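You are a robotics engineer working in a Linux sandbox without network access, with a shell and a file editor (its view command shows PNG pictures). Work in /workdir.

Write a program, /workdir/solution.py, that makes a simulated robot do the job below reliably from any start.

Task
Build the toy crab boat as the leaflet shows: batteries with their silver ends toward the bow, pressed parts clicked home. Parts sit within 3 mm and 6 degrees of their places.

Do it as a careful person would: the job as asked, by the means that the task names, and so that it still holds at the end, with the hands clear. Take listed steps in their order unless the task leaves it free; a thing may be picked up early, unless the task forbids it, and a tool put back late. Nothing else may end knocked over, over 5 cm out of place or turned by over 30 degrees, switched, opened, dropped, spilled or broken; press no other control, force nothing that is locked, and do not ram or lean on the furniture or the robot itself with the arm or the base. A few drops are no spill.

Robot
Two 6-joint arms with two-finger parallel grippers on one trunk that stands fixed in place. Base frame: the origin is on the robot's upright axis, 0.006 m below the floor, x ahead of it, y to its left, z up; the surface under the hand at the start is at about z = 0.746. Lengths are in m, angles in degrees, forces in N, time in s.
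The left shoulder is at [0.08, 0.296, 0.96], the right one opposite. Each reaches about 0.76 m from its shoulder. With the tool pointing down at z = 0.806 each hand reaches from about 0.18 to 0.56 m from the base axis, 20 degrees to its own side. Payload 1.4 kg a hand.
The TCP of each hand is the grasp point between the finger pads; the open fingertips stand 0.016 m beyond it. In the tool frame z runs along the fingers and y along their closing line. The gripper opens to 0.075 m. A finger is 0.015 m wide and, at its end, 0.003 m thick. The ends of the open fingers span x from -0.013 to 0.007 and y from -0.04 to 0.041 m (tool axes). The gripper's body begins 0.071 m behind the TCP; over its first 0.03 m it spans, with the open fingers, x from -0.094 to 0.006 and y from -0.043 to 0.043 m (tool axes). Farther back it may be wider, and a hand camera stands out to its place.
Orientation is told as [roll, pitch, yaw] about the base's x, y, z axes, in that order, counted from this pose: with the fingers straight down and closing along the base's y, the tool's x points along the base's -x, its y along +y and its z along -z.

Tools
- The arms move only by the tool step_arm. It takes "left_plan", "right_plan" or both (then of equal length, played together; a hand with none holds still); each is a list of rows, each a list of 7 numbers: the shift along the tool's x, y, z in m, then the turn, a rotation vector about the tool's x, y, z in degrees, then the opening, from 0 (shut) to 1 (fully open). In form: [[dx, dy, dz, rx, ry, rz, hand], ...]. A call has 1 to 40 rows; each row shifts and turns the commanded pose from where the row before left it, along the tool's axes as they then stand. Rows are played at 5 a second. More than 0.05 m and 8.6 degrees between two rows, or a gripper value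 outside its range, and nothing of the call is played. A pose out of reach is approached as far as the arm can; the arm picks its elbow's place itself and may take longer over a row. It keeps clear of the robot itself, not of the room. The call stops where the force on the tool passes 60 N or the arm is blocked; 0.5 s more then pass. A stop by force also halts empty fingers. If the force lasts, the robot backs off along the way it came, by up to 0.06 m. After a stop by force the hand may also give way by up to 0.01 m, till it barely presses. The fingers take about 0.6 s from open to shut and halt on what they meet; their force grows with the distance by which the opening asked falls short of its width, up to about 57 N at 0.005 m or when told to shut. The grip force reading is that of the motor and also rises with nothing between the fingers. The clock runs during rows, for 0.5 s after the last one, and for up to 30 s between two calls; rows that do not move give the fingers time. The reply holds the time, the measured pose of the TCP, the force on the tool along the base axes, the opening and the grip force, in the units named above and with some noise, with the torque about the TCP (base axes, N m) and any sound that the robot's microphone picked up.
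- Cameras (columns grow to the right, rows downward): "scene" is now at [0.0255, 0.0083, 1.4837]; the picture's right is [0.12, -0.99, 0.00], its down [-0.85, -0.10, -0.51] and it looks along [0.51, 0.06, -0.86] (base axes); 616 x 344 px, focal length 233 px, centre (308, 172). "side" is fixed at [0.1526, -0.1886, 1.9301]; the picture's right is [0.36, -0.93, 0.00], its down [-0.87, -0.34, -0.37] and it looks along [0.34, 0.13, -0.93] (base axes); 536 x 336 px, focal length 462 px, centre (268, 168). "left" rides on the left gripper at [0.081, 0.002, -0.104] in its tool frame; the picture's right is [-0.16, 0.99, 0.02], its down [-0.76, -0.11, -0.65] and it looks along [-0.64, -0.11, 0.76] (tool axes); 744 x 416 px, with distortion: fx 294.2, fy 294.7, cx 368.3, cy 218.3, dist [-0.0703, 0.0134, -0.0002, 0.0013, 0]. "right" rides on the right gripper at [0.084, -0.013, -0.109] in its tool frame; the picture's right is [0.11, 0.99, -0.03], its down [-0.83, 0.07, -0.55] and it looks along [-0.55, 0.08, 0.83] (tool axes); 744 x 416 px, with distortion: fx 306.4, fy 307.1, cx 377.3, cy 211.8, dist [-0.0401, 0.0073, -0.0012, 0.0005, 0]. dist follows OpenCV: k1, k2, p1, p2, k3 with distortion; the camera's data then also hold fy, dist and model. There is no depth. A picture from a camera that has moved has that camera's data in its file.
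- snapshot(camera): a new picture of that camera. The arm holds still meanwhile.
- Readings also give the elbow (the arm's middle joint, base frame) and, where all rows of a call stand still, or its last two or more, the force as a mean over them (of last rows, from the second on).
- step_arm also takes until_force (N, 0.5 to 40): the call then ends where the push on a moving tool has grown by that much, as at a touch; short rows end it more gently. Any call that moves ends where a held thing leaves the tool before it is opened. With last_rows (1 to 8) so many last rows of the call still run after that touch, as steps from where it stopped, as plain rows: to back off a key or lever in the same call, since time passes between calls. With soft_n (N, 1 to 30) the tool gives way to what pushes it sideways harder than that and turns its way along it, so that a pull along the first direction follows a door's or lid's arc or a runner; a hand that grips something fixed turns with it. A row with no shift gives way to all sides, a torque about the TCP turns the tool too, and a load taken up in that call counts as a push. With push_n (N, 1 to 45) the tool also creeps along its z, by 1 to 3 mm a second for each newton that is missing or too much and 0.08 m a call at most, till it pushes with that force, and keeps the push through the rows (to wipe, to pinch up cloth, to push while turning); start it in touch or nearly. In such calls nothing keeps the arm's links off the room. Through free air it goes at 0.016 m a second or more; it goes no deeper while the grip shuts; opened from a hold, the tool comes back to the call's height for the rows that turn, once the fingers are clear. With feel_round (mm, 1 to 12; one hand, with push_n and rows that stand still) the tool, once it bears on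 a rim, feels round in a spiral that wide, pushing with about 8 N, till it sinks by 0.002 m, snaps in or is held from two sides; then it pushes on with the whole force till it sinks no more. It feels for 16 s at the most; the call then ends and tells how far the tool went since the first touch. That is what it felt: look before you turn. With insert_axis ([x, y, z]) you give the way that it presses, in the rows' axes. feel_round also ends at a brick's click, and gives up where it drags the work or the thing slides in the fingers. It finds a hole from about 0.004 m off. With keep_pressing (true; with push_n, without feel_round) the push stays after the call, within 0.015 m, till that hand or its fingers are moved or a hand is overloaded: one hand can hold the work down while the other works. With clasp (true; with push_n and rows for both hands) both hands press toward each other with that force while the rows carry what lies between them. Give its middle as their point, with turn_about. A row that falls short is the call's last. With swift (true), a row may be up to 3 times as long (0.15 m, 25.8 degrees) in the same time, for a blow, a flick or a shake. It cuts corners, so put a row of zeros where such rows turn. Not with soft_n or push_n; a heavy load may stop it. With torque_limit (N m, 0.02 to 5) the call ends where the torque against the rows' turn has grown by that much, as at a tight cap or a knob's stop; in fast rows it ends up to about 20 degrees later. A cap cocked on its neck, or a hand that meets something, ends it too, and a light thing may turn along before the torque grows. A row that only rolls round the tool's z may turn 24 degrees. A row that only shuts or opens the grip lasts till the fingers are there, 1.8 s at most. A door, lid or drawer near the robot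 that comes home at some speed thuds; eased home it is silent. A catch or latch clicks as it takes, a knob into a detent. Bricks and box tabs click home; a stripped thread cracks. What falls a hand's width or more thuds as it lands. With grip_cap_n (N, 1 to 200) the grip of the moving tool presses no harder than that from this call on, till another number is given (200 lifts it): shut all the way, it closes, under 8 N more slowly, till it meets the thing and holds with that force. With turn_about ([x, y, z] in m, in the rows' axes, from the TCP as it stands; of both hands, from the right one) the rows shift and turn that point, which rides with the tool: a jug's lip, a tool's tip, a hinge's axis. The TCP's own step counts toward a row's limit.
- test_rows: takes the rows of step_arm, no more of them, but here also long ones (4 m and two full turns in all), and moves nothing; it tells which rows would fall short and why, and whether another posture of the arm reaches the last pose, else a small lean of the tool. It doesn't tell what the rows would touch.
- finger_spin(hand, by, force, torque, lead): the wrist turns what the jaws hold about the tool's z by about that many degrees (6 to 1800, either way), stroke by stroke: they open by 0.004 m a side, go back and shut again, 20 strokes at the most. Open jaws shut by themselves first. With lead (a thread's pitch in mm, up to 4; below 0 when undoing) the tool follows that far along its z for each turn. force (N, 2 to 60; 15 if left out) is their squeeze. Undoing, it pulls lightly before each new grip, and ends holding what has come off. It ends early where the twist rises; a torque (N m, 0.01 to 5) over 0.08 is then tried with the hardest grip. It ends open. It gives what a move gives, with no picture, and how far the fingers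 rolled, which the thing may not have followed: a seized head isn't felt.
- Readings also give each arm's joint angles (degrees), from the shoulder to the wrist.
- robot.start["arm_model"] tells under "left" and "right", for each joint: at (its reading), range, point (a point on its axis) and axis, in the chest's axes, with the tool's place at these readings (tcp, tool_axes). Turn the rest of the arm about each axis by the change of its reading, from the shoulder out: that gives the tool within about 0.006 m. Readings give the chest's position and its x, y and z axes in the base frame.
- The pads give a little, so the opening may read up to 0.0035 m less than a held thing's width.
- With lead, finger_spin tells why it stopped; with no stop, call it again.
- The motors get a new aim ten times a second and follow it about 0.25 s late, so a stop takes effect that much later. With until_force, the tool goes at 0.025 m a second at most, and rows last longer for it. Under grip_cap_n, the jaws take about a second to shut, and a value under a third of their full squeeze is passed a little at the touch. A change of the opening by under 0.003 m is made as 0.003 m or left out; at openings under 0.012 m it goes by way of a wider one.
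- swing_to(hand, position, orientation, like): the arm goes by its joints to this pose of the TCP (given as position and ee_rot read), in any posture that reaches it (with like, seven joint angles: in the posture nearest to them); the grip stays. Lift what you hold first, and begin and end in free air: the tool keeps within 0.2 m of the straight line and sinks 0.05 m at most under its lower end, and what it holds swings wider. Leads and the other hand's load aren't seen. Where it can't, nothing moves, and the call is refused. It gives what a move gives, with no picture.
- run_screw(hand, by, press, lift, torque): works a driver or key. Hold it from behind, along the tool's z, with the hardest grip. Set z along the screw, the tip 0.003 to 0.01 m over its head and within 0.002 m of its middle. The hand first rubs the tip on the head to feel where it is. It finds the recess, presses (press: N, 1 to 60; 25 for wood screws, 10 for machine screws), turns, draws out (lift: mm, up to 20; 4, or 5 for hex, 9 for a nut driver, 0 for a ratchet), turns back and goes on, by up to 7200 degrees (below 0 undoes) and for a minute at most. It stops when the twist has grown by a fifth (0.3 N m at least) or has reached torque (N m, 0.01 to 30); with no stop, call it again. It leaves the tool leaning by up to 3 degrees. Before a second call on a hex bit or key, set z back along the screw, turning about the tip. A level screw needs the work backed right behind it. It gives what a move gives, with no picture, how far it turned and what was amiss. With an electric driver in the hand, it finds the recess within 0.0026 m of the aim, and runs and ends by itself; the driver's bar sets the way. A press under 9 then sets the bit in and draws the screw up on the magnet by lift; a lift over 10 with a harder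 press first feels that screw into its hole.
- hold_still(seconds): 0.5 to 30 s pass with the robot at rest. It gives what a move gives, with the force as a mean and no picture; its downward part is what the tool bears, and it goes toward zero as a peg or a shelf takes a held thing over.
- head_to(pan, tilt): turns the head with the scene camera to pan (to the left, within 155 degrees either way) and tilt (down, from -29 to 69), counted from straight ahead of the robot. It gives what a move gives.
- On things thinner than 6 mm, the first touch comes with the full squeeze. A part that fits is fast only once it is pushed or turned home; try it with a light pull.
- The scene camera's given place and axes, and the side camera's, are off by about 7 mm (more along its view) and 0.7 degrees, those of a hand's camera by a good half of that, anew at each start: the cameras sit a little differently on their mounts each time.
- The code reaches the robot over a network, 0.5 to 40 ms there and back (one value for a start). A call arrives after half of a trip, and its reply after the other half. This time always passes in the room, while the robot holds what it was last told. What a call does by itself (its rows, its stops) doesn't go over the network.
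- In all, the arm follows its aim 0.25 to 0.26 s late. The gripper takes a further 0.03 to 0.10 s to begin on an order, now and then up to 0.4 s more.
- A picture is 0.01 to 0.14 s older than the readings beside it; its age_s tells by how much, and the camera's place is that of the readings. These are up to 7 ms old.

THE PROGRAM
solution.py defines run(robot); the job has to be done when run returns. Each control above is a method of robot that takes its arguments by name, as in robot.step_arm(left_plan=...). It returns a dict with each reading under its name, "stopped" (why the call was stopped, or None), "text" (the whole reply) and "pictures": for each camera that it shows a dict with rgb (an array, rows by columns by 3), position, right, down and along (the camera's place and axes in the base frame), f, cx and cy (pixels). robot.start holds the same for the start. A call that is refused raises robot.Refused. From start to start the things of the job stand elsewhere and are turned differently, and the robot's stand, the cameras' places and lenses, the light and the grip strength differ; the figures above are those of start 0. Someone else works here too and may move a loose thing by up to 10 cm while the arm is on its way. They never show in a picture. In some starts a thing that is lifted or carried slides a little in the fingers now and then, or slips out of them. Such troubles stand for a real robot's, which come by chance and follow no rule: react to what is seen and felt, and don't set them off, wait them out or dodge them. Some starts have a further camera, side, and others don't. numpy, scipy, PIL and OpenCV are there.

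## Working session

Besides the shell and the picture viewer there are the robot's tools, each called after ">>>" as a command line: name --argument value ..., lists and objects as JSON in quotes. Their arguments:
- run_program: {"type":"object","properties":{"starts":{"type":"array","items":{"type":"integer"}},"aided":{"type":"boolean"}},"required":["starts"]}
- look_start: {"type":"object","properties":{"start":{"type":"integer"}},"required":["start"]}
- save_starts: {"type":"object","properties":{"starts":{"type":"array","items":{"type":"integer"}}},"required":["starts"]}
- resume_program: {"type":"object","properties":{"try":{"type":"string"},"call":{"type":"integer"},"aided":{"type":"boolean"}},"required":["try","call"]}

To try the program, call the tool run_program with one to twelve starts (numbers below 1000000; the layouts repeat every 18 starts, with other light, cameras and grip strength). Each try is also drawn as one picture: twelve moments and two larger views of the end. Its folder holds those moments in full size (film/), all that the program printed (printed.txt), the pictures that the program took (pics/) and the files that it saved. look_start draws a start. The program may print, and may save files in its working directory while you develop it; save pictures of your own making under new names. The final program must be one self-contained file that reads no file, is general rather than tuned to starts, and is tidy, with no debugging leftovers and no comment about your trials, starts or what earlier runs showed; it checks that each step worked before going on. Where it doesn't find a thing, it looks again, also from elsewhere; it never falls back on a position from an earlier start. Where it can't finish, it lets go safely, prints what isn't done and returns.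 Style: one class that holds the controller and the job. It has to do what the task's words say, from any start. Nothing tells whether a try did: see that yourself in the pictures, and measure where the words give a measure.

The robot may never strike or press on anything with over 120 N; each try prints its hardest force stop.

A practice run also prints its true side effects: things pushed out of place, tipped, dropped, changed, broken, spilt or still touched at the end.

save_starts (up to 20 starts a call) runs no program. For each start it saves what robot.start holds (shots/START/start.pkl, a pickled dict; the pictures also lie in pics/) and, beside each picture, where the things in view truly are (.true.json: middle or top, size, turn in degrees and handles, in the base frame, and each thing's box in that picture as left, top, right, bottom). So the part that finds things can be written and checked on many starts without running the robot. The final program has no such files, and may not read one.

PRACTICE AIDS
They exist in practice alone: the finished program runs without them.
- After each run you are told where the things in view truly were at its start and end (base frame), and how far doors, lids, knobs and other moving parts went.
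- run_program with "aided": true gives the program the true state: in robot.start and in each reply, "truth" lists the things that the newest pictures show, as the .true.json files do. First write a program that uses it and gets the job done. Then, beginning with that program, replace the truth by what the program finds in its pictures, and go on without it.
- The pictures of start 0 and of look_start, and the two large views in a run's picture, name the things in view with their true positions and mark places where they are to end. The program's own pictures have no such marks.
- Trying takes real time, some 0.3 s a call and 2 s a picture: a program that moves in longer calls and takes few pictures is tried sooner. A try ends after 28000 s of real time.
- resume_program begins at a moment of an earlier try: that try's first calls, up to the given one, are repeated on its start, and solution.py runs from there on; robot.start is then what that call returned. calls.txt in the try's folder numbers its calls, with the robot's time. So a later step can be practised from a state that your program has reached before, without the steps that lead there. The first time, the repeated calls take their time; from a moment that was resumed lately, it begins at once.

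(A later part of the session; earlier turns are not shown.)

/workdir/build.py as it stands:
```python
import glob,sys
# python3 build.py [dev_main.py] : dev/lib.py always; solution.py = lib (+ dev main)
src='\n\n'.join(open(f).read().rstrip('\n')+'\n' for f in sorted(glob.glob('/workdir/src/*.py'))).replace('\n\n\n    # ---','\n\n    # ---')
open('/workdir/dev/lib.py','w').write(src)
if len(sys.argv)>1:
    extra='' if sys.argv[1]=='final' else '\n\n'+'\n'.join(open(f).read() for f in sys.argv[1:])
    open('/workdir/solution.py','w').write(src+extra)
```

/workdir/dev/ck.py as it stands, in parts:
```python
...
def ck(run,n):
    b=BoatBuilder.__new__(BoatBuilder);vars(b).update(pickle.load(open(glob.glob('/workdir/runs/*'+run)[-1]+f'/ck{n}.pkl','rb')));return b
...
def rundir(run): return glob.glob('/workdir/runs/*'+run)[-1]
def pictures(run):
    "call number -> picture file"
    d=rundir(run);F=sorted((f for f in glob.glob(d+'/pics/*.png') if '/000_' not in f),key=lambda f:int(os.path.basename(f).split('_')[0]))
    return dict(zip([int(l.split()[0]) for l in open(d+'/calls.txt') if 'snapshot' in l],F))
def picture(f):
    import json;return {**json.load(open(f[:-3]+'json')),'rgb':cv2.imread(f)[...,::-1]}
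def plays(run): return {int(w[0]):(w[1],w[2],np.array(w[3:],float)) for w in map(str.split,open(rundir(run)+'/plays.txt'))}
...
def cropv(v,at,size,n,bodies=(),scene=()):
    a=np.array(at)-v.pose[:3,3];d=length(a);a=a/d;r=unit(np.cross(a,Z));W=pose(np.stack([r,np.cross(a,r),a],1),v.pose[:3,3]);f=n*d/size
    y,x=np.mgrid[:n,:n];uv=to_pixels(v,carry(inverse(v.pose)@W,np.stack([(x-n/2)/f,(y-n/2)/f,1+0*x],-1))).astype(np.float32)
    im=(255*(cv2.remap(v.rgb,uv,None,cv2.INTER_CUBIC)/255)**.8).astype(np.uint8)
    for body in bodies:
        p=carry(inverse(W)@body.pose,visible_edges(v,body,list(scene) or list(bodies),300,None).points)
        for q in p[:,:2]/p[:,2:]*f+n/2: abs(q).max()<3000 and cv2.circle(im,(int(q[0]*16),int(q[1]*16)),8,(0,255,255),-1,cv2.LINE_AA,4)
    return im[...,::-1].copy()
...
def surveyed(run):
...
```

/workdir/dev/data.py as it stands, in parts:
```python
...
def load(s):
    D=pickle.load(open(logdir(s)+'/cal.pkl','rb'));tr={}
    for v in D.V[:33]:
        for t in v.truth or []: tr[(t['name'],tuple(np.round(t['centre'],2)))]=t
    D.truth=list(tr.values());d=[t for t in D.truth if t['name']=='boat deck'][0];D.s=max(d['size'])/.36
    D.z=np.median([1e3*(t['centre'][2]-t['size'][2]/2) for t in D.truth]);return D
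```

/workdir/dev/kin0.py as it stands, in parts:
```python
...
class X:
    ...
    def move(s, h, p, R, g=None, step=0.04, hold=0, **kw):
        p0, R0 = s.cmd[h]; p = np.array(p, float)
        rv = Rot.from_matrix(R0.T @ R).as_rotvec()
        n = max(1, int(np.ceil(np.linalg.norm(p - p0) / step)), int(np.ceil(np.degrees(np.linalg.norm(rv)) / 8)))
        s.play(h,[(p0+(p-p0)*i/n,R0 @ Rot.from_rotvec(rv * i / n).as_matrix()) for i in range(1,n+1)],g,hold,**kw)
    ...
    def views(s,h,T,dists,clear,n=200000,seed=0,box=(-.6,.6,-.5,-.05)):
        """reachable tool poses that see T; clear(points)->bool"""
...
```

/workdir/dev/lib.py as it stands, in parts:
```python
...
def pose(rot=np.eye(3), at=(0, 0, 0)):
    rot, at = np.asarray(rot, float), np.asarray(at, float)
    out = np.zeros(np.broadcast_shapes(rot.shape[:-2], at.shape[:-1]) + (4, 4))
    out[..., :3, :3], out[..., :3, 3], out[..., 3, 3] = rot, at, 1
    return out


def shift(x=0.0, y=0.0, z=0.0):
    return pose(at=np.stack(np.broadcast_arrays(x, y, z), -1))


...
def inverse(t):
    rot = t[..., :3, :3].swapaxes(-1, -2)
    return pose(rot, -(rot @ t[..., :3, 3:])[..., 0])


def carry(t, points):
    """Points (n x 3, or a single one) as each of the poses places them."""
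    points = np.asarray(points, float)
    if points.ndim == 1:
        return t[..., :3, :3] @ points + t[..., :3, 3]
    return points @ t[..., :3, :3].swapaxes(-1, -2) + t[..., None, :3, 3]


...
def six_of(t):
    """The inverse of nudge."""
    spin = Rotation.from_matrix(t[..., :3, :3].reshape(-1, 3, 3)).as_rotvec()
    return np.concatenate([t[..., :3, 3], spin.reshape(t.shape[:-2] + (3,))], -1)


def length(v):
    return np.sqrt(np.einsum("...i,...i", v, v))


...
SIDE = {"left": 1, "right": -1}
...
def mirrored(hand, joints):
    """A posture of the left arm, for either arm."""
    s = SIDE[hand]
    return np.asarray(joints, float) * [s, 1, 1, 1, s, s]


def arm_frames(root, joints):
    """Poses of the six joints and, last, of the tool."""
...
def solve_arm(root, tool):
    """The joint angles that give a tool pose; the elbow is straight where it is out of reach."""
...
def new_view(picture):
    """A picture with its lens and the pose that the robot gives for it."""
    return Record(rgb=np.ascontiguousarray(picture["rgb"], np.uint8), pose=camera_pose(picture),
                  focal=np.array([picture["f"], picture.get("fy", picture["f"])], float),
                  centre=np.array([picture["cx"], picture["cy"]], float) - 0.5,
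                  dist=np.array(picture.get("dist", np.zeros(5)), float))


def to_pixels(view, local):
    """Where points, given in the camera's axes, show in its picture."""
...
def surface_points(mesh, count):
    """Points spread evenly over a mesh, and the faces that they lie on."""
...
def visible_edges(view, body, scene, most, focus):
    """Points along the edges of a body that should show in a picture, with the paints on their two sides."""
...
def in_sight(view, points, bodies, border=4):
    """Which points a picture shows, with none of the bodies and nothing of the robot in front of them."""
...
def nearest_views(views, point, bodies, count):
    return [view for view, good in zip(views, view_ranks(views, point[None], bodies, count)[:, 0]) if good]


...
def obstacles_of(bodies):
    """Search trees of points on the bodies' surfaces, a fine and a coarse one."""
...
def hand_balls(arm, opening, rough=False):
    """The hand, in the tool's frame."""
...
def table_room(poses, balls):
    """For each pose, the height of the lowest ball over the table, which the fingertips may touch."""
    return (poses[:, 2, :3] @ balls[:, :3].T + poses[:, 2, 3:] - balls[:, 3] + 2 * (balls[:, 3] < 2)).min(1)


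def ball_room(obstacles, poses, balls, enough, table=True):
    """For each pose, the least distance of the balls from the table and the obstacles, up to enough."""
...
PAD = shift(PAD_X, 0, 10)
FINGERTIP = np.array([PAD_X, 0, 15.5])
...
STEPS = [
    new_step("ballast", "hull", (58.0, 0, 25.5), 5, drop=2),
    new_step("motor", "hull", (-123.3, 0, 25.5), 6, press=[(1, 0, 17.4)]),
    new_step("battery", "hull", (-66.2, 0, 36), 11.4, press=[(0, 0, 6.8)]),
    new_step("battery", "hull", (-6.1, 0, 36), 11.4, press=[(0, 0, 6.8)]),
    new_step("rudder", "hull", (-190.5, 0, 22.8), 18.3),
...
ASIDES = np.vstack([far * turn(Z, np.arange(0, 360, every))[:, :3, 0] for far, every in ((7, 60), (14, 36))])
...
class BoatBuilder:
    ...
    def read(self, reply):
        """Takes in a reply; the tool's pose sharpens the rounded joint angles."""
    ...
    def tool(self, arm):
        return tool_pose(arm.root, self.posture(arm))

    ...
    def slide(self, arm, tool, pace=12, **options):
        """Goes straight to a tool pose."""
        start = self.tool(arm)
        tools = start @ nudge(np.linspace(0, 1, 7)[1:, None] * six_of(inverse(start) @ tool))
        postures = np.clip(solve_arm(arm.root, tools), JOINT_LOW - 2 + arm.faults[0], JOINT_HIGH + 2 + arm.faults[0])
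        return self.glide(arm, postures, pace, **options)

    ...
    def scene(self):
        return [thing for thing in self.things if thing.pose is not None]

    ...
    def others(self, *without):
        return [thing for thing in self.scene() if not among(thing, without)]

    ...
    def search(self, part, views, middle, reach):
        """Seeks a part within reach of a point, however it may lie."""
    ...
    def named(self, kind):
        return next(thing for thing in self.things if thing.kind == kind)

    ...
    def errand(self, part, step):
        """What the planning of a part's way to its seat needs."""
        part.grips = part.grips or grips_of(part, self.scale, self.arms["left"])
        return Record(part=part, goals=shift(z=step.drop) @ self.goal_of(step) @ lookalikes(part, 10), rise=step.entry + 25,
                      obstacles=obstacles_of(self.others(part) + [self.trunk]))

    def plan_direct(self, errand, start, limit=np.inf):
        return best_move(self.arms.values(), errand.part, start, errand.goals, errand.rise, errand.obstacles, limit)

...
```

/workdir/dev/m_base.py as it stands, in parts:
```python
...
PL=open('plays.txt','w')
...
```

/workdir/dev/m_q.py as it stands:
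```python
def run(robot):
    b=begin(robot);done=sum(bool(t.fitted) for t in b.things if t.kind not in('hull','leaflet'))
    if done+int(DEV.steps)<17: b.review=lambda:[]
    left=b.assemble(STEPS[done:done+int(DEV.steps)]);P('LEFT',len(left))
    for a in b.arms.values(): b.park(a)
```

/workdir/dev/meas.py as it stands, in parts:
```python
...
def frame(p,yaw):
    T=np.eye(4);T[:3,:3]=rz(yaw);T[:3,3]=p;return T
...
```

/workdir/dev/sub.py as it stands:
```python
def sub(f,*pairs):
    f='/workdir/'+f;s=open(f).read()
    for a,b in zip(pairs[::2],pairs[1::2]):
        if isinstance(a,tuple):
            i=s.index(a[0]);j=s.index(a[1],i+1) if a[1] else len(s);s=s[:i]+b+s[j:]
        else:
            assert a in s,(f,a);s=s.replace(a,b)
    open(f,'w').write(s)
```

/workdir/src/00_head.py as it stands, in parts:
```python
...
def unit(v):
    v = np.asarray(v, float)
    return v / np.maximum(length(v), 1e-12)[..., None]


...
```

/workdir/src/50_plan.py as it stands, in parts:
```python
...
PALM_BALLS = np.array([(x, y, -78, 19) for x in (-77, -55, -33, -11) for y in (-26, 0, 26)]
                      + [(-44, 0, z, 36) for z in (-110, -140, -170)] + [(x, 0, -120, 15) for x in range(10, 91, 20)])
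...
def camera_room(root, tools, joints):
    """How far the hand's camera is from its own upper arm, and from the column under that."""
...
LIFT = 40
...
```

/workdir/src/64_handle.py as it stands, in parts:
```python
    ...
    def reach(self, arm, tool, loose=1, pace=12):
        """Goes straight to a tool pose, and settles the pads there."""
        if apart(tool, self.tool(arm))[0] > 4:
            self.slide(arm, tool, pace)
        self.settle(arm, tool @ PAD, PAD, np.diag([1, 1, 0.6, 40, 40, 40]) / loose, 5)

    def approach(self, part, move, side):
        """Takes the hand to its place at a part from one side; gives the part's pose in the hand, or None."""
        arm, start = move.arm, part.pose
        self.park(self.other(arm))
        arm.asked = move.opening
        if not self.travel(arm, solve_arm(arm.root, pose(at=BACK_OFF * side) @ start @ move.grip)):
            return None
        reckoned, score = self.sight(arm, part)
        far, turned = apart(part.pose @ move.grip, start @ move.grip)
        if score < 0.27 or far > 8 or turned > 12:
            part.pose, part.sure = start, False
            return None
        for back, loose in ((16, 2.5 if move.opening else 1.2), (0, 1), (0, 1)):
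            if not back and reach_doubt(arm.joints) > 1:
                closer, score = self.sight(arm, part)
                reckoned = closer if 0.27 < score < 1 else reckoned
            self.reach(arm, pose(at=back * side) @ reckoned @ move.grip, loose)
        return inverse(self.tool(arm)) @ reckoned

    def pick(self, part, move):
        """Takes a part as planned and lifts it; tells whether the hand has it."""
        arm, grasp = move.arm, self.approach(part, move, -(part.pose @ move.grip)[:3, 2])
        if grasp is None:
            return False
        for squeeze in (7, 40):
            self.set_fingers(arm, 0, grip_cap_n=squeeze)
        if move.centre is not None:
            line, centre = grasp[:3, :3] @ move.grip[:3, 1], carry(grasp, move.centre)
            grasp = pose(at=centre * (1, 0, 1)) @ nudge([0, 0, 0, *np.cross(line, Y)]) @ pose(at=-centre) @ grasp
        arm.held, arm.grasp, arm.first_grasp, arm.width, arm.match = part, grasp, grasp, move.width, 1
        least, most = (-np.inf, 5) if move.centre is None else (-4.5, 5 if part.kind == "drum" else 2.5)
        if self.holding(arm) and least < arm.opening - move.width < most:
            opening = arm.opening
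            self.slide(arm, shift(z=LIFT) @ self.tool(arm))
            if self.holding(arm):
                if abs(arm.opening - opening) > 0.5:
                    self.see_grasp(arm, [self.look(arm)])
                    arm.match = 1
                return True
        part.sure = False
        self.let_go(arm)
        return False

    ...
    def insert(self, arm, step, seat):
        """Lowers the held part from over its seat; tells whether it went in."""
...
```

```bash
cd /workdir/dev && cat > t48.py <<'E'
from ck import *
import json
run='052_start46';b,V=surveyed(run);h=b.named('hull');S=b.named('slipway')
for s in (46,59,47):
    print([(t.get('name'),t.get('middle'),t.get('size')) for t in (lambda j:j if isinstance(j,list) else j['things'])(json.load(open(f'/workdir/shots/{s}/pics/000_side.true.json'))) if 'hull' in str(t) or 'slip' in str(t) or 'cradle' in str(t)])
at=carry(h.pose,(-170,0,25));ims=[cropv(v,at,170,380,[h,S]) for v in nearest_views(V,at+40*Z,[],2)]
for n in (134,172):
    R=pickle.load(open(f'{rundir(run)}/fit{n}.pkl','rb'));ims+=[cropv(v,carry(h.pose,(60,0,25)),330,380,[h,S]) for v in R.views[1:]]
for n in (366,532):
    R=pickle.load(open(f'{rundir(run)}/fit{n}.pkl','rb'));ims+=[cropv(v,at,170,380,[h,S]) for v in R.views]
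    print([six_of(inverse(h.pose)@p)*[1,1,1,57,57,57] for k,p,*_ in R.things if k=='hull'])
cv2.imwrite('v.png',np.vstack([np.hstack(ims[:4]),np.hstack(ims[4:])]))
E
python3 t48.py
```

```text
[]
[]
[]
[array([-20.5,   2.2,   1.6,  -0.1,   2.1,   3. ])]
[array([-19.9,  -0.8,   2.6,  -0. ,   2. ,   3.4])]
```

View /workdir/dev/v.png

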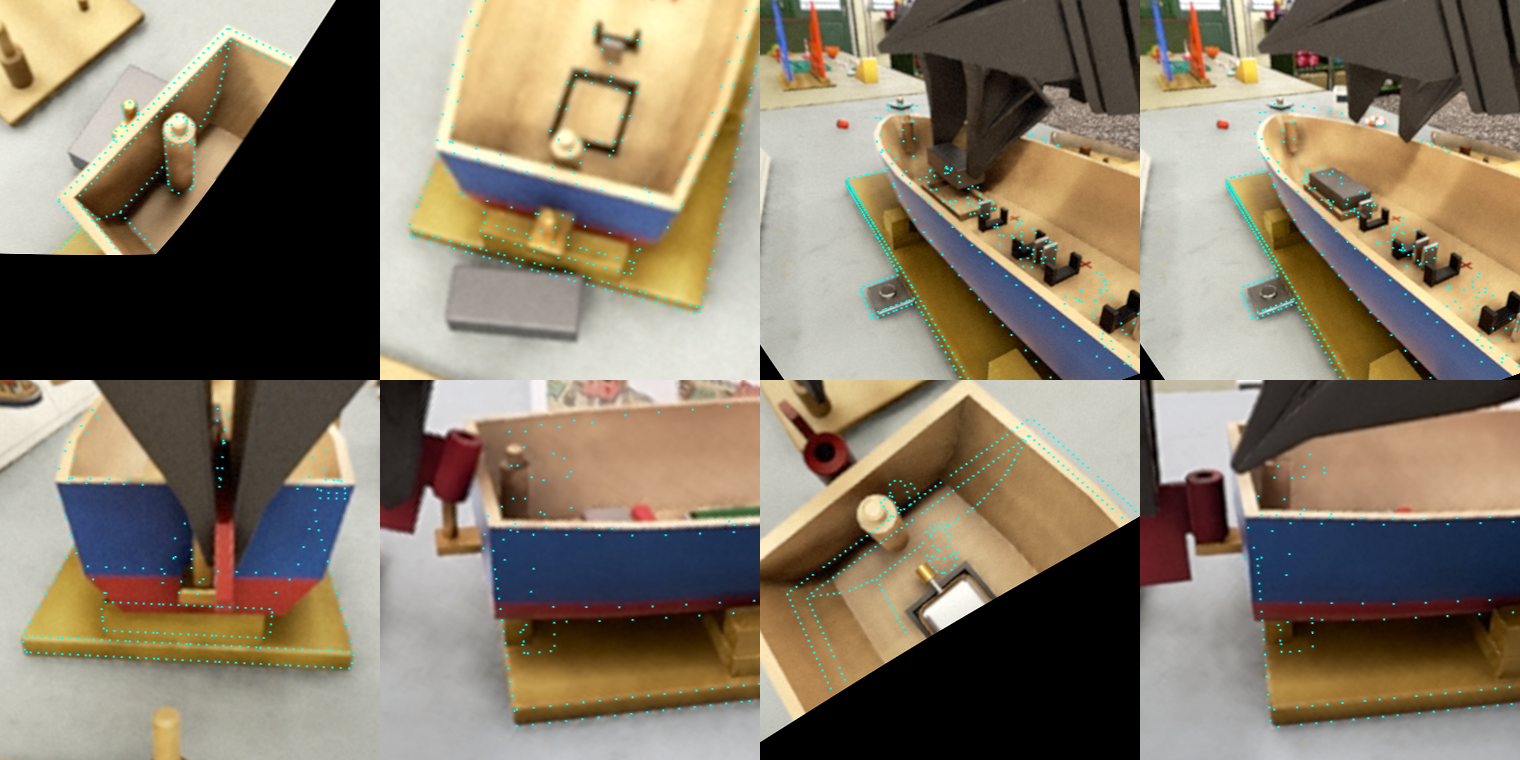

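```bash
cd /workdir/dev && cat > t49.py <<'E'
from ck import *
run='052_start46';b=ck(run,70);h=b.named('hull');ob=obstacles_of([h]);PL=plays(run);PI=pictures(run);ims=[]
for n in range(71,135):
    if n in PL:
        who,hand,v=PL[n];a=b.arms[hand];a.joints,a.aim,a.opening=v[12:18],v[18:24],v[-1];T=b.tool(a);r=ball_room(ob,T[None],hand_balls(a,a.opening),60,False)[0]
        if r<40: print(n,who,hand,'room %.0f'%r,carry(inverse(h.pose)@T,FINGERTIP),v[24:27])
    if n in PI:
        p=picture(PI[n]);a=b.arms['left' if 'left' in PI[n] else 'right'];v=new_view(p);v.pose=b.tool(a)@a.mount;v.robot=[]
        pts=carry(h.pose,surface_points(h.mesh,200)[0]);s=in_sight(v,pts,[]).mean()
        if s>.15:
            im=v.rgb[...,::-1].copy()
            for q in to_pixels(v,carry(inverse(v.pose)@h.pose,visible_edges(v,h,[h],900,None).points)): cv2.circle(im,(int(q[0]),int(q[1])),1,(255,255,0),-1)
            cv2.putText(im,str(n),(5,30),0,1,(0,0,255),2);ims.append(cv2.resize(im,(520,290),interpolation=cv2.INTER_AREA))
ims=ims[:9];ims+=[0*ims[0]]*(-len(ims)%3)
cv2.imwrite('v.png',np.vstack([np.hstack(ims[i:i+3]) for i in range(0,len(ims),3)]))
E
python3 t49.py; awk '$1>=70 && $1<=95' ../runs/052_start46/log.txt | grep -v refit | cut -c1-140
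```

```text
71 glide left room 17 [-221.6   16.3   59.4] [-6.   1.1 -0.6]
74 glide left room 16 [-222.    12.3   19.5] [-1.4  1.8  1.2]
76 glide left room 17 [-222.    10.7    0.2] [-0.2 -0.1  2.2]
77 settle left room 16 [-221.3   11.9    4.5] [ 4.8 -1.3 -1.3]
78 settle left room 16 [-220.9   14.     5.3] [-3.2  0.6 -1.1]
79 settle left room 16 [-220.3   12.7    3.2] [-3.3  1.6  1.2]
81 set_fingers left room 12 [-220.1   12.1    1.1] [-1.9 -0.4  1.8]
82 set_fingers left room 11 [-219.3   11.8    1.1] [-3.2  0.1  0.8]
83 glide left room 11 [-219.7    9.1   37.4] [ 6.5 -2.2 -2.9]
128 glide right room 15 [65.4 -4.8 60.3] [0.4 0.5 0.7]
130 glide right room 9 [65.6 -4.3 50.4] [ 0.2 -0.1  0.4]
  70  101  158 explored True 1.065 []
  70  101  158 ===== ballast
  70  101  162  pick ballast [557.3 101.6  -0.2] up[ 0. -0.  1.] hd0 left c14 w57 op73 tilt 6>5 to[336.8 201.9   0. ]
  83  150  190  picked True op 57.0 39.4
  95  172  209  pick ballast [338.  202.2   0. ] up[-0. -0.  1.] hd-29 right c13 w57 op73 tilt 30>30 to[ 495.9 -175.9   30. ]
```

View /workdir/dev/v.png

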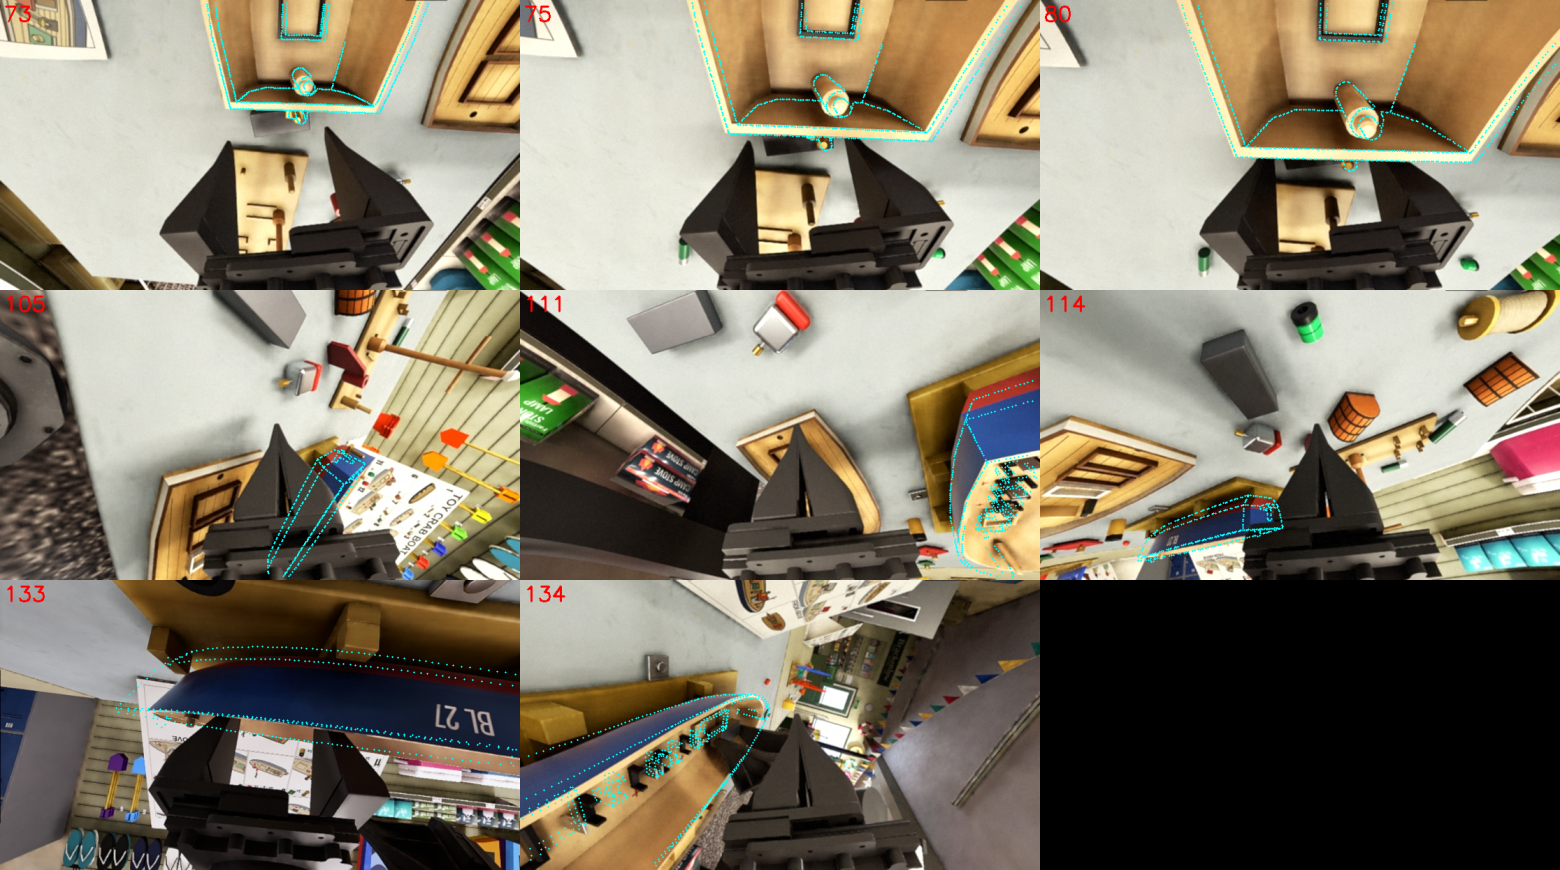

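```bash
cd /workdir && sed -n '/^def ball_room/,/^def posture_cost/p' src/50_plan.py | head -60;  sed -n '/^def posture_cost/,/^def all_round/p' src/50_plan.py; sed -n '/^def find_way/,/^def /p' src/50_plan.py | head -40; grep -n "TRUNK_MESH =" -A4 src/*.py; cd dev; cat > t50.py <<'E'
from ck import *
b=ck('052_start46',70);p=b.named('ballast');ob=obstacles_of(b.others(p));pts=surface_points(p.mesh,300)[0]
print(ball_room(ob,shift(z=np.arange(4,44,4))@p.pose,np.c_[pts,0*pts[:,0]],10,False))
E
python3 t50.py
```

```text
def ball_room(obstacles, poses, balls, enough, table=True):
    """For each pose, the least distance of the balls from the table and the obstacles, up to enough."""
    centres, radii = carry(poses, balls[:, :3]), balls[:, 3]
    room = np.minimum(table_room(poses, balls) if table else np.full(len(poses), np.inf), enough)
    for low, high in ((25, 60), (5, 25), (0, 5)):
        sized, free = (radii > low) & (radii <= high), room > 0
        if sized.any() and free.any():
            far = obstacles[low > 0].query(centres[free][:, sized], distance_upper_bound=radii[sized].max() + enough)[0]
            room[free] = np.minimum(room[free], (far - radii[sized]).min(-1))
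    return room


def link_room(arm, obstacles, tools, enough):
    """For each tool pose, the least distance of the forearm and the wrist from the obstacles, up to enough."""
    frames = arm_frames(arm.root, solve_arm(arm.root, tools))
    return np.min([ball_room(obstacles, frames[:, link], balls, enough) for link, balls in LINK_BALLS.items()], 0)


def arm_room(arm, obstacles, postures, opening, enough):
    """For each posture, the least distance of an arm and of what it holds from the obstacles, up to enough."""
    frames, balls = arm_frames(arm.root, postures), hand_balls(arm, opening, True)
    if arm.held:
        count = int(np.clip(arm.held.mesh.areas.sum() / 60, 50, 600))
        balls = np.vstack([balls, np.c_[carry(arm.grasp, surface_points(arm.held.mesh, count)[0]), np.full(count, 2)]])
    return np.min([ball_room(obstacles, frames[:, link], some, enough)
                   for link, some in {6: balls, **LINK_BALLS}.items()], 0)


def find_way(arm, obstacles, start, goal, opening, rng):
    """Postures from start to goal between which the arm can go straight by its joints, or None."""
    ends = np.array([start, goal])
    at_ends, tips = arm_room(arm, obstacles, ends, opening, 30), tool_pose(arm.root, ends)[:, :3, 3]

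    def free(one, two, wanted):
        postures = in_steps([one, two], 14, 4)
        gone = length(tool_pose(arm.root, postures)[:, None, :3, 3] - tips)
        needed = np.minimum((0.7 * at_ends - 1 + 0.2 * gone).min(1), wanted)
        return all((arm_room(arm, obstacles, postures[first::4], opening, 30) >= needed[first::4]).all()
                   for first in (2, 0, 1, 3) if first < len(postures))

    for attempt in range(300):
        wanted = max(28 - attempt / 8, 12)
        lifts = np.outer(rng.uniform(0, min(4 * attempt, 45), 2), (0, -1, 0, 0, 0, 0))
        over = ends + lifts + rng.normal(size=(2, 6)) * np.clip(attempt / 4 - 4, 0, 22)
        if attempt % 3 == 2:
            over[:, 3:] = over[rng.integers(2), 3:]
        if (joint_room(over - arm.faults[0]) >= min(0, joint_room(ends - arm.faults[0]).min())).all():
            if free(*over, wanted) and free(start, over[0], wanted) and free(over[1], goal, wanted):
                return np.array([start, *over, goal]) if attempt else ends
    return None


def camera_room(root, tools, joints):
    """How far the hand's camera is from its own upper arm, and from the column under that."""
    eye = carry(inverse(root) @ tools, (92, 0, -128))
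    upper = turn(Z, joints[..., 0]) @ shift(*LINKS[1]) @ turn(Y, joints[..., 1])
    away, along = eye - upper[..., :3, 3], upper[..., :3, 2]
    return np.minimum(length(away - np.clip(dot(away, along), 0, 264)[..., None] * along),
                      length(np.maximum(eye, (-np.inf, -np.inf, 0)))) - 70

def posture_cost(arm, tools):
    """How awkward tool poses are for an arm; infinite where they are out of its reach."""
    joints = solve_arm(arm.root, tools) - arm.faults[0]
    room = np.min([joint_room(joints), 72 - abs(joints[..., 4]), 220 - joints[..., 2] - joints[..., 3],
                   camera_room(arm.root, tools, joints)], 0)
    stretch = reach_doubt(joints) + 0.07 * np.clip(62 - joints[..., 2], 0, 15)
    return np.where(room > 1, 24 / (abs(room) + 3) + (joints[..., 4] / 45) ** 4 + stretch, np.inf)


# ---------------------------------------------------------------- grips

def all_round(centre, width, cost=0, ways=range(0, 180, 15)):
def find_way(arm, obstacles, start, goal, opening, rng):
    """Postures from start to goal between which the arm can go straight by its joints, or None."""
    ends = np.array([start, goal])
    at_ends, tips = arm_room(arm, obstacles, ends, opening, 30), tool_pose(arm.root, ends)[:, :3, 3]

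    def free(one, two, wanted):
        postures = in_steps([one, two], 14, 4)
        gone = length(tool_pose(arm.root, postures)[:, None, :3, 3] - tips)
        needed = np.minimum((0.7 * at_ends - 1 + 0.2 * gone).min(1), wanted)
        return all((arm_room(arm, obstacles, postures[first::4], opening, 30) >= needed[first::4]).all()
                   for first in (2, 0, 1, 3) if first < len(postures))

    for attempt in range(300):
        wanted = max(28 - attempt / 8, 12)
        lifts = np.outer(rng.uniform(0, min(4 * attempt, 45), 2), (0, -1, 0, 0, 0, 0))
        over = ends + lifts + rng.normal(size=(2, 6)) * np.clip(attempt / 4 - 4, 0, 22)
        if attempt % 3 == 2:
            over[:, 3:] = over[rng.integers(2), 3:]
        if (joint_room(over - arm.faults[0]) >= min(0, joint_room(ends - arm.faults[0]).min())).all():
            if free(*over, wanted) and free(start, over[0], wanted) and free(over[1], goal, wanted):
                return np.array([start, *over, goal]) if attempt else ends
    return None


def camera_room(root, tools, joints):
src/50_plan.py:21:TRUNK_MESH = mesh_of([block("robot", -40, 0, 320, 800, 700, 900), block("robot", -17, 0, 364, 860, 700, 870),
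src/50_plan.py-22-                      block("robot", -20, 0, 180, 180, 900, 1550),
src/50_plan.py-23-                      *[rod("robot", 60, 900, 1020, shift(65, y)) for y in (-300, 300)]])
src/50_plan.py-24-
src/50_plan.py-25-
[10. 10. 10. 10. 10. 10. 10. 10. 10. 10.]
```

```bash
cd /workdir/dev; sed -i 's/0\*pts\[:,0\]/0*pts[:,0]+.1/' t50.py; cat >> t50.py <<'E'
import re
R=arm_root
def feats(h,q):
    F=arm_frames(R(h),q);s=SIDE[h];return 'q',mirrored(h,q),'elbow',F[2,:3,3]*(1,s,1),'wrist',F[3,:3,3]*(1,s,1),'cam',carry(F[6],(92,0,-128))*(1,s,1),'tip',F[6,:3,3]*(1,s,1)
np.set_printoptions(precision=0);seen=[]
for d in sorted(glob.glob('/workdir/runs/04[3-9]*')+glob.glob('/workdir/runs/05*')):
    if not os.path.exists(d+'/plays.txt'): continue
    PL=plays(d[14:])
    for l in open(d+'/log.txt'):
        if 'out of reach' in l:
            n=int(l.split()[0]);k=min([k for k in PL if k>=n] or [0])
            if not k: continue
            who,h,v=PL[k];q=v[12:18]
            if all(abs(q-s).max()>3 for s in seen): seen.append(q);print(d[14:].replace('start',''),n,who,h[0],re.sub(r'.*\(row \d+: ','',l.strip())[:50],*feats(h,q))
E
python3 t50.py | tr -s ' ' | sed 's/\. / /g' | cut -c1-230 | head -30
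```

```text
[3.1 4.1 5.8 6.3 2.4 0.4 0.6 0.3 0.2 0.3]
045_52 1894 bow l the arm is stretched; short by 0.006 m and 1.0 deg q [-47 69 23 44 -6 -10.] elbow [ 240 104 1054.] wrist [ 407 -78 1105.] cam [411 -53 930.] tip [ 492 -186 903.]
050_44 273 glide l the arm would meet the robot's body; short by 0.00 q [-58 29 125 -8 28 36.] elbow [ 137 175 1192.] wrist [221 37 998.] cam [171 17 816.] tip [321 -21 785.]
052_46 963 set_fingers r the arm can't take that pose from this posture; sh q [ 16 39 122 -15 40 40.] elbow [ 240 350 1164.] wrist [371 387 952.] cam [384 346 761.] tip [437 494 750.]
052_59 585 glide r the arm would meet the robot's body; short by 0.00 q [ -77 68 46 55 28 -105.] elbow [ 119 42 1060.] wrist [ 174 -200 1016.] cam [ 314 -211 977.] tip [ 297 -222 821.]
052_59 1168 glide r the arm would meet the robot's body; short by 0.02 q [ -74 41 99 26 27 -106.] elbow [ 113 114 1159.] wrist [ 168 -83 1010.] cam [310 -94 972.] tip [ 293 -111 816.]
```

```bash
cd /workdir && python3 - <<'E'
import sys;sys.path.insert(0,'dev')
from sub import sub
sub('src/50_plan.py','''                   camera_room(arm.root, tools, joints)], 0)''','''                   71 + SIDE[arm.hand] * joints[..., 0], camera_room(arm.root, tools, joints)], 0)''',
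'''def arm_room(arm, obstacles, postures, opening, enough):
    """For each posture, the least distance of an arm and of what it holds from the obstacles, up to enough."""
    frames, balls = arm_frames(arm.root, postures), hand_balls(arm, opening, True)
    if arm.held:
        count = int(np.clip(arm.held.mesh.areas.sum() / 60, 50, 600))
        balls = np.vstack([balls, np.c_[carry(arm.grasp, surface_points(arm.held.mesh, count)[0]), np.full(count, 2)]])
''','''def held_balls(arm):
    """What a hand holds, in the tool's frame."""
    count = int(np.clip(arm.held.mesh.areas.sum() / 40, 50, 600))
    return np.c_[carry(arm.grasp, surface_points(arm.held.mesh, count)[0]), np.full(count, 2)]


def sidestep(arm, tool, obstacles):
    """How a part that has just been gripped must be drawn aside, so as not to catch on anything when it is lifted."""
    def room(aside):
        way = pose(at=[*np.linspace(0, aside, 4)[1:] + 6 * Z, *aside + np.outer(np.arange(10, LIFT + 10, 4), Z)]) @ tool
        hand = ball_room(obstacles, way, hand_balls(arm, arm.opening), 5, False)
        part = ball_room(obstacles, way, held_balls(arm), 5, False)
        return min(hand.min(), part[:3].min() + 3, part[3:].min())

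    best = 0 * Z if room(0 * Z) > 0 else max(ASIDES, key=room)
    return best * (room(best) > 2.5)


def arm_room(arm, obstacles, postures, opening, enough):
    """For each posture, the least distance of an arm and of what it holds from the obstacles, up to enough."""
    frames, balls = arm_frames(arm.root, postures), hand_balls(arm, opening, True)
    if arm.held:
        balls = np.vstack([balls, held_balls(arm)])
''')
sub('src/64_handle.py','''            opening = arm.opening
            self.slide(arm, shift(z=LIFT) @ self.tool(arm))
''','''            opening, aside = arm.opening, sidestep(arm, self.tool(arm), obstacles_of(self.others(part)))
            if aside.any():
                self.slide(arm, pose(at=aside + 6 * Z) @ self.tool(arm), 4)
            self.slide(arm, shift(z=LIFT) @ self.tool(arm))
''')
E
python3 build.py; cd dev; cat > t51.py <<'E'
from ck import *
import re
for d in sorted(glob.glob('/workdir/runs/05[0-2]*')):
    PL=plays(d[14:]);L=open(d+'/log.txt').read().split('\n')
    for i,l in enumerate(L):
        m=re.match(r'\s*(\d+).* pick ([a-z ]+) \[([^]]*)\].* (tilt \d+>\d+)',l)
        if not m: continue
        n=int(m[1]);res=next(x for x in L[i:] if 'picked' in x);ks=[k for k in PL if n<k<=int(res.split()[0]) and PL[k][0]=='set_fingers']
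        if not ks: continue
        b=ck(d[14:],n);p=min((t for t in b.scene() if t.kind==m[2]),key=lambda t:length(t.pose[:3,3]-np.array(m[3].split(),float)))
        mv=re.search(r'mv \[([^]]*)\]',next(x for x in L[i:] if 'refit' in x));p.pose=pose(at=np.array(mv[1].split(),float))@p.pose
        _,h,v=PL[ks[0]];a=b.arms[h];a.joints,a.aim,a.opening=v[:6],v[6:12],v[-1];T=b.tool(a);a.held=p;a.grasp=inverse(T)@p.pose
        s=sidestep(a,T,obstacles_of(b.others(p)))
        if s.any(): print(d[-2:],n,p.kind,'ASIDE',s,carry(inverse(b.named('hull').pose),p.pose[:3,3]))
        if 'light' in p.kind and ' S ' not in l and abs(p.pose[2,2])<.5 and int(m[4][5:].split('>')[0])>25: print(d[-2:],m[4],res.split()[4],'tip along %.1f z %.1f'%(carry(inverse(p.pose)@T,FINGERTIP)[2]/b.scale,carry(T,FINGERTIP)[2]),'op',v[-1],ks[0]-n)
E
python3 t51.py
```

```text
42 321 red light ASIDE [-11.3  -8.2   0. ] [187.5  -9.1   4.9]
42 tilt 37>55 True tip along 8.5 z 4.4 op 12.2 9
42 tilt 37>55 False tip along 13.7 z 5.2 op 0.0 16
42 tilt 36>55 True tip along 14.0 z 3.7 op 11.6 16
43 286 battery ASIDE [11.3  8.2  0. ] [-224.1   -4.     6.6]
43 tilt 35>55 True tip along 8.0 z 5.9 op 13.6 11
43 tilt 41>49 True tip along 6.0 z 7.8 op 13.3 18
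44 tilt 27>65 True tip along 9.6 z 3.0 op 11.8 16
44 tilt 32>60 True tip along 7.8 z 4.3 op 12.2 13
36 tilt 36>55 True tip along 7.6 z 4.1 op 13.4 11
36 tilt 36>55 True tip along 8.9 z 4.3 op 13.1 12
50 tilt 32>60 True tip along 8.5 z 3.9 op 13.2 12
50 tilt 37>55 True tip along 7.3 z 4.2 op 13.3 9
51 tilt 37>55 True tip along 9.2 z 4.1 op 12.6 16
46 tilt 49>42 False tip along 14.6 z 6.7 op 1.2 17
46 tilt 49>42 False tip along 15.3 z 6.4 op 12.3 17
46 tilt 26>63 True tip along 7.7 z 4.3 op 13.8 12
59 tilt 49>43 False tip along 15.5 z 5.8 op 14.0 17
59 tilt 34>55 True tip along 7.5 z 4.5 op 14.0 16
59 tilt 42>50 True tip along 12.2 z 6.4 op 12.7 17
```

```bash
cd /workdir && awk '$1>=944 && $1<=993' runs/052_start46/log.txt | cut -c1-130 | grep -v search | head -14; cd dev; cat > t52.py <<'E'
from ck import *
for run,n,k,e in (('052_start46',944,'red light',961),('052_start59',1010,'red light',1027),('050_start42',1327,'green light',1343)):
    b=ck(run,n);p=b.named(k);st=next(s for s in STEPS if s.kind==k);m=b.plan_direct(b.errand(p,st),p.pose);a=m.arm;PL=plays(run)
    print(run,'plan tip',carry(m.grip,FINGERTIP)[2]/b.scale,'z',carry(p.pose@m.grip,FINGERTIP)[2],solve_arm(a.root,p.pose@m.grip),'table room',table_room((p.pose@m.grip)[None],hand_balls(a,30)[-30:]))
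    for i in range(n,e):
        if i in PL and PL[i][1]==a.hand and (PL[i][0]!='settle' or i%2):
            v=PL[i][2];a.joints,a.aim=v[12:18],v[18:24];T=b.tool(a);print('  ',i,PL[i][0][0],'%.1f %.1f'%(carry(inverse(p.pose)@T,FINGERTIP)[2]/b.scale,carry(T,FINGERTIP)[2]),a.joints[1:5],(a.aim-a.joints)[1:5])
E
python3 t52.py
```

```text
 944 1745 1672   boat [1.2 3.4 0. ]
 944 1745 1672   refit [51 54] [230 148] mv [-0.  -0.2  0.1] 0.2 c [-0.2  0.6 -0.1] [ 0.2 -0.1 -0.1]
 944 1745 1672  misfit [0. 0. 0. 0. 0. 0.] 
 944 1745 1672 ===== roof True
 944 1745 1672 ===== red light
 944 1745 1689  pick red light [ 464.1 -504.7    7.2] up[ 0.1  1.  -0. ] hd-157 right c31 w13 op29 tilt 49>42 to[ 523.7 -172.2  12
 947 1771 1701    refit [52] [49] mv [ 0.2 -0.2  0.1] 0.4 c
 954 1780 1706    settle 5 4.8
 960 1788 1710    settle 5 4.6
 962 1792 1713   LOST
 963 1792 1714    ! right hand out of reach, approached as far as the arm can: row 1 (row 1: the arm can't take that pose from thi
 967 1800 1716  picked False op 36.9 0.0
 973 1813 1724  locate True [ 455.2 -518.8    7.3] up[ 0.1  1.  -0. ] hd-145
 973 1813 1739  pick red light [ 455.2 -518.8    7.3] up[ 0.1  1.  -0. ] hd-145 right c31 w13 op29 tilt 49>42 to[ 523.7 -172.2  12
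052_start46 plan tip 10.577096398897407 z 4.490010180729323 [-14.9  40.9 122.  -18.6 -35.6 -41.2] table room [4.6]
   945 g 49.0 39.3 [ 30.1 127.3  -8.3 -42.1] [ 1.   0.4 -0.9 -0.9]
   948 g 21.9 16.1 [ 37.  123.4 -14.4 -39.5] [ 1.2 -0.8 -1.3  0.7]
   949 g 14.6 7.1 [ 39.2 122.2 -15.8 -38.8] [ 2.  -1.5 -1.8  0.9]
   951 s 14.5 7.0 [ 39.3 121.8 -15.2 -38.8] [ 1.8 -0.6 -3.3  1.2]
   953 s 14.4 6.9 [ 39.3 121.8 -15.2 -38.7] [ 2.  -0.6 -3.7  1.3]
   955 g 14.5 6.9 [ 39.3 121.8 -15.2 -38.7] [ 1.9 -1.1 -2.4  0.8]
   957 s 14.4 6.7 [ 39.3 121.8 -15.2 -38.6] [ 2.4 -0.5 -3.7  1.4]
   959 s 14.2 6.7 [ 39.3 121.8 -15.2 -38.7] [ 2.6 -0.5 -3.6  1.6]
052_start59 plan tip 10.594518954696559 z 4.345807481799536 [-11.1  39.7 127.6 -32.1 -22.3 -23.4] table room [4.4]
   1011 g 49.5 39.3 [ 27.3 136.8 -30.1 -24.3] [ 1.   0.2 -0.4 -0.7]
   1014 g 22.2 14.5 [ 35.9 130.5 -33.7 -21.2] [ 1.  -0.9 -1.   0.6]
   1015 g 16.3 6.8 [ 38.1 128.7 -34.1 -20.6] [ 2.2 -2.  -1.5  0.8]
   1017 s 15.9 6.0 [ 38.2 127.8 -32.3 -20.8] [ 2.1 -1.8 -1.4  0.4]
   1019 s 15.7 6.1 [ 38.2 127.7 -32.2 -20.8] [ 2.4 -2.  -2.9  0.3]
   1021 g 16.1 6.1 [ 38.2 127.8 -32.2 -20.8] [ 2.2 -1.  -3.4  0.9]
   1023 s 15.8 6.0 [ 38.2 127.7 -32.2 -20.8] [ 2.8 -2.1 -3.4  1. ]
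   1025 s 15.7 6.0 [ 38.2 127.7 -32.2 -20.9] [ 2.9 -2.1 -3.4  0.4]
050_start42 plan tip 10.90554740735244 z 3.1264596793902193 [ 23.   44.5 103.6   6.1  27.2  46.6] table room [33.9]
   1328 g 43.4 46.3 [ 34.6 108.    9.1  29.3] [1.1 0.7 0.7 0.6]
   1331 g 22.5 16.7 [ 41.3 104.6   4.5  28.1] [ 1.3 -0.9 -1.4 -0.6]
   1332 g 15.3 4.1 [ 43.9 103.    3.5  27.5] [ 1.5 -0.8 -2.1 -0.5]
   1333 s 15.2 4.1 [ 44.  103.    3.4  27.7] [ 1.7 -0.7 -2.1  1.4]
   1335 s 15.0 4.9 [ 43.8 103.    3.5  27.5] [ 0.8 -0.6 -2.2 -1.1]
   1337 s 14.8 4.7 [ 43.9 102.8   3.9  26.9] [ 0.8 -0.4 -2.8 -0.7]
   1339 s 14.6 4.1 [ 43.9 102.8   3.8  27.1] [ 2.3 -0.4 -2.7  1.8]
   1341 s 14.5 3.9 [ 44.  102.8   3.8  27.1] [ 2.5 -0.4 -2.7  2.1]
```

```bash
cd /workdir/dev; sed -n 3,20p ../src/50_plan.py; cat > t53.py <<'E'
from ck import *
for run,n,k,e in (('052_start46',944,'red light',960),('052_start46',973,'red light',989),('052_start59',1010,'red light',1026),('050_start42',1327,'green light',1342),('050_start42',1353,'green light',1368),('052_start59',1194,'green light',1210),('050_start43',985,'green light',1002)):
    b=ck(run,n);p=b.named(k);_,h,v=plays(run)[e];a=b.arms[h];a.joints,a.aim=v[12:18],v[18:24];T=b.tool(a);B=hand_balls(a,v[-1]);C=carry(T,B[:,:3])
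    print(run[-2:],h,'cam ball z %.1f'%C[-1,2],'down in cam',-(T@a.mount)[2,:3]*10,'palm %.1f'%(C[:,2]-B[:,3])[-len(PALM_BALLS)-1:-1].min(),'lead',(a.aim-a.joints),end=' ')
    for t in b.others(p):
        r=obstacles_of([t])[0].query(C)[0]-B[:,3]
        if r.min()<14: print(t.kind,'%.1f'%r.min(),B[r.argmin()],end=' ')
    print()
# lowest camera heights reached in any run
low=[]
for d in sorted(glob.glob('/workdir/runs/04[89]*')+glob.glob('/workdir/runs/05*')):
    b=ck(d[14:],70)
    for n,(who,h,v) in plays(d[14:]).items():
        if n>70: a=b.arms[h];a.joints,a.aim=v[12:18],v[18:24];T=b.tool(a)@a.mount;low.append((round(carry(T,(0,0,-14))[2]),d[-2:],n//30*30,h[0],tuple((-T[2,:3]*10).round().astype(int).tolist())))
seen=set()
for l in sorted(low):
    if l[1:3] not in seen and len(seen)<10: seen.add(l[1:3]);print(l,end=' ')
E
python3 t53.py
```

```text
def finger_balls():
    balls, z = [], 14.5
    while z > FINGER[0, 0]:
        aft, fore, inner, outer = (np.interp(z, FINGER[:, 0], column) for column in FINGER.T[1:])
        radius = max((outer - inner) / 2, 1.4)
        spacing = 1.2 * radius + 2.2
        balls += [(x, inner + radius, z, radius)
                  for x in np.linspace(aft + radius - 1, fore - radius + 0.5, int((fore - aft) / spacing) + 1)]
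        z -= spacing
    return np.array(balls)


# Balls are rows of x, y, z and radius.
FINGER_BALLS = finger_balls()
PALM_BALLS = np.array([(x, y, -78, 19) for x in (-77, -55, -33, -11) for y in (-26, 0, 26)]
                      + [(-44, 0, z, 36) for z in (-110, -140, -170)] + [(x, 0, -120, 15) for x in range(10, 91, 20)])
LINK_BALLS = {2: np.array([(x, 0, 60, 44) for x in (50, 100, 150, 200)] + [(0, 0, 0, 50), (240, 0, 60, 50)]),
              3: np.array([(0, 0, -40, 40), (35, 0, -74, 36), (70, 0, -64, 42), (-25, 0, -74, 32)])}
46 right cam ball z 24.3 down in cam [  0.8 -10.   -0.1] palm 12.4 lead [-1.6  2.6 -0.5 -3.6  1.6 -0.9] 
46 right cam ball z 26.7 down in cam [  0.8 -10.    0.1] palm 14.7 lead [-1.6  2.8 -0.5 -4.1  1.7 -0.3] 
59 right cam ball z 24.7 down in cam [ 1.2 -9.9  1. ] palm 12.0 lead [-1.6  2.8 -2.1 -3.4  1.1 -0.4] 
42 left cam ball z 52.4 down in cam [-0.4 -9.7  2.3] palm 43.9 lead [ 0.5  0.9  1.  -2.7  1.4 -0.4] 
42 left cam ball z 55.6 down in cam [-0.3 -9.7  2.6] palm 47.4 lead [ 0.2  2.5 -0.6 -2.9 -0.8 -0.4] 
59 right cam ball z 44.7 down in cam [ 0.8 -9.7  2.2] palm 33.5 lead [ 1.4  2.6  0.1 -3.8 -0.2  0.4] 
43 right cam ball z 40.8 down in cam [ 0.3 -9.6  2.6] palm 32.8 lead [-0.2  0.7  0.4  2.4 -0.4  0.3] 
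(15, '36', 570, 'r', (1, -10, 0)) (18, '36', 600, 'r', (1, -10, -2)) (18, '39', 900, 'r', (2, -10, 1)) (18, '39', 930, 'r', (2, -10, 1)) (20, '43', 390, 'r', (2, -10, 1)) (21, '36', 540, 'r', (1, -10, 0)) (21, '39', 1080, 'r', (2, -10, 1)) (21, '50', 330, 'l', (0, -10, 0)) (21, '51', 120, 'r', (3, -10, 0)) (22, '39', 1050, 'r', (2, -10, 1)) 
```

```bash
cd /workdir && python3 - <<'E'
import sys;sys.path.insert(0,'dev')
from sub import sub
sub('src/64_handle.py','''            self.reach(arm, pose(at=back * side) @ reckoned @ move.grip, loose)
        return''','''            self.reach(arm, pose(at=back * side) @ reckoned @ move.grip, loose)
        off = ((self.tool(arm) - reckoned @ move.grip) @ PAD)[:3, 3]
        if off[:2] @ unit(side[:2] + 1e-9) * (move.opening > 0) > 2:  # the slanting fingers have met the table early
            self.reach(arm, shift(z=np.clip(off[2] + 1.2, 1.2, 3.2)) @ reckoned @ move.grip)
        return''')
E
grep -n "^def unit" -A4 src/00_head.py; python3 build.py dev/m_base.py dev/m_q.py; grep -n "hook('search',lambda" dev/m_base.py
```

```text
75:def unit(v):
76-    v = np.asarray(v, float)
77-    return v / np.maximum(length(v), 1e-12)[..., None]
78-
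79-
65:hook('search',lambda s,p,v,m,re:re==120 and setattr(DEV,'cap',min(DEV.cap,DEV.n+12)))
```

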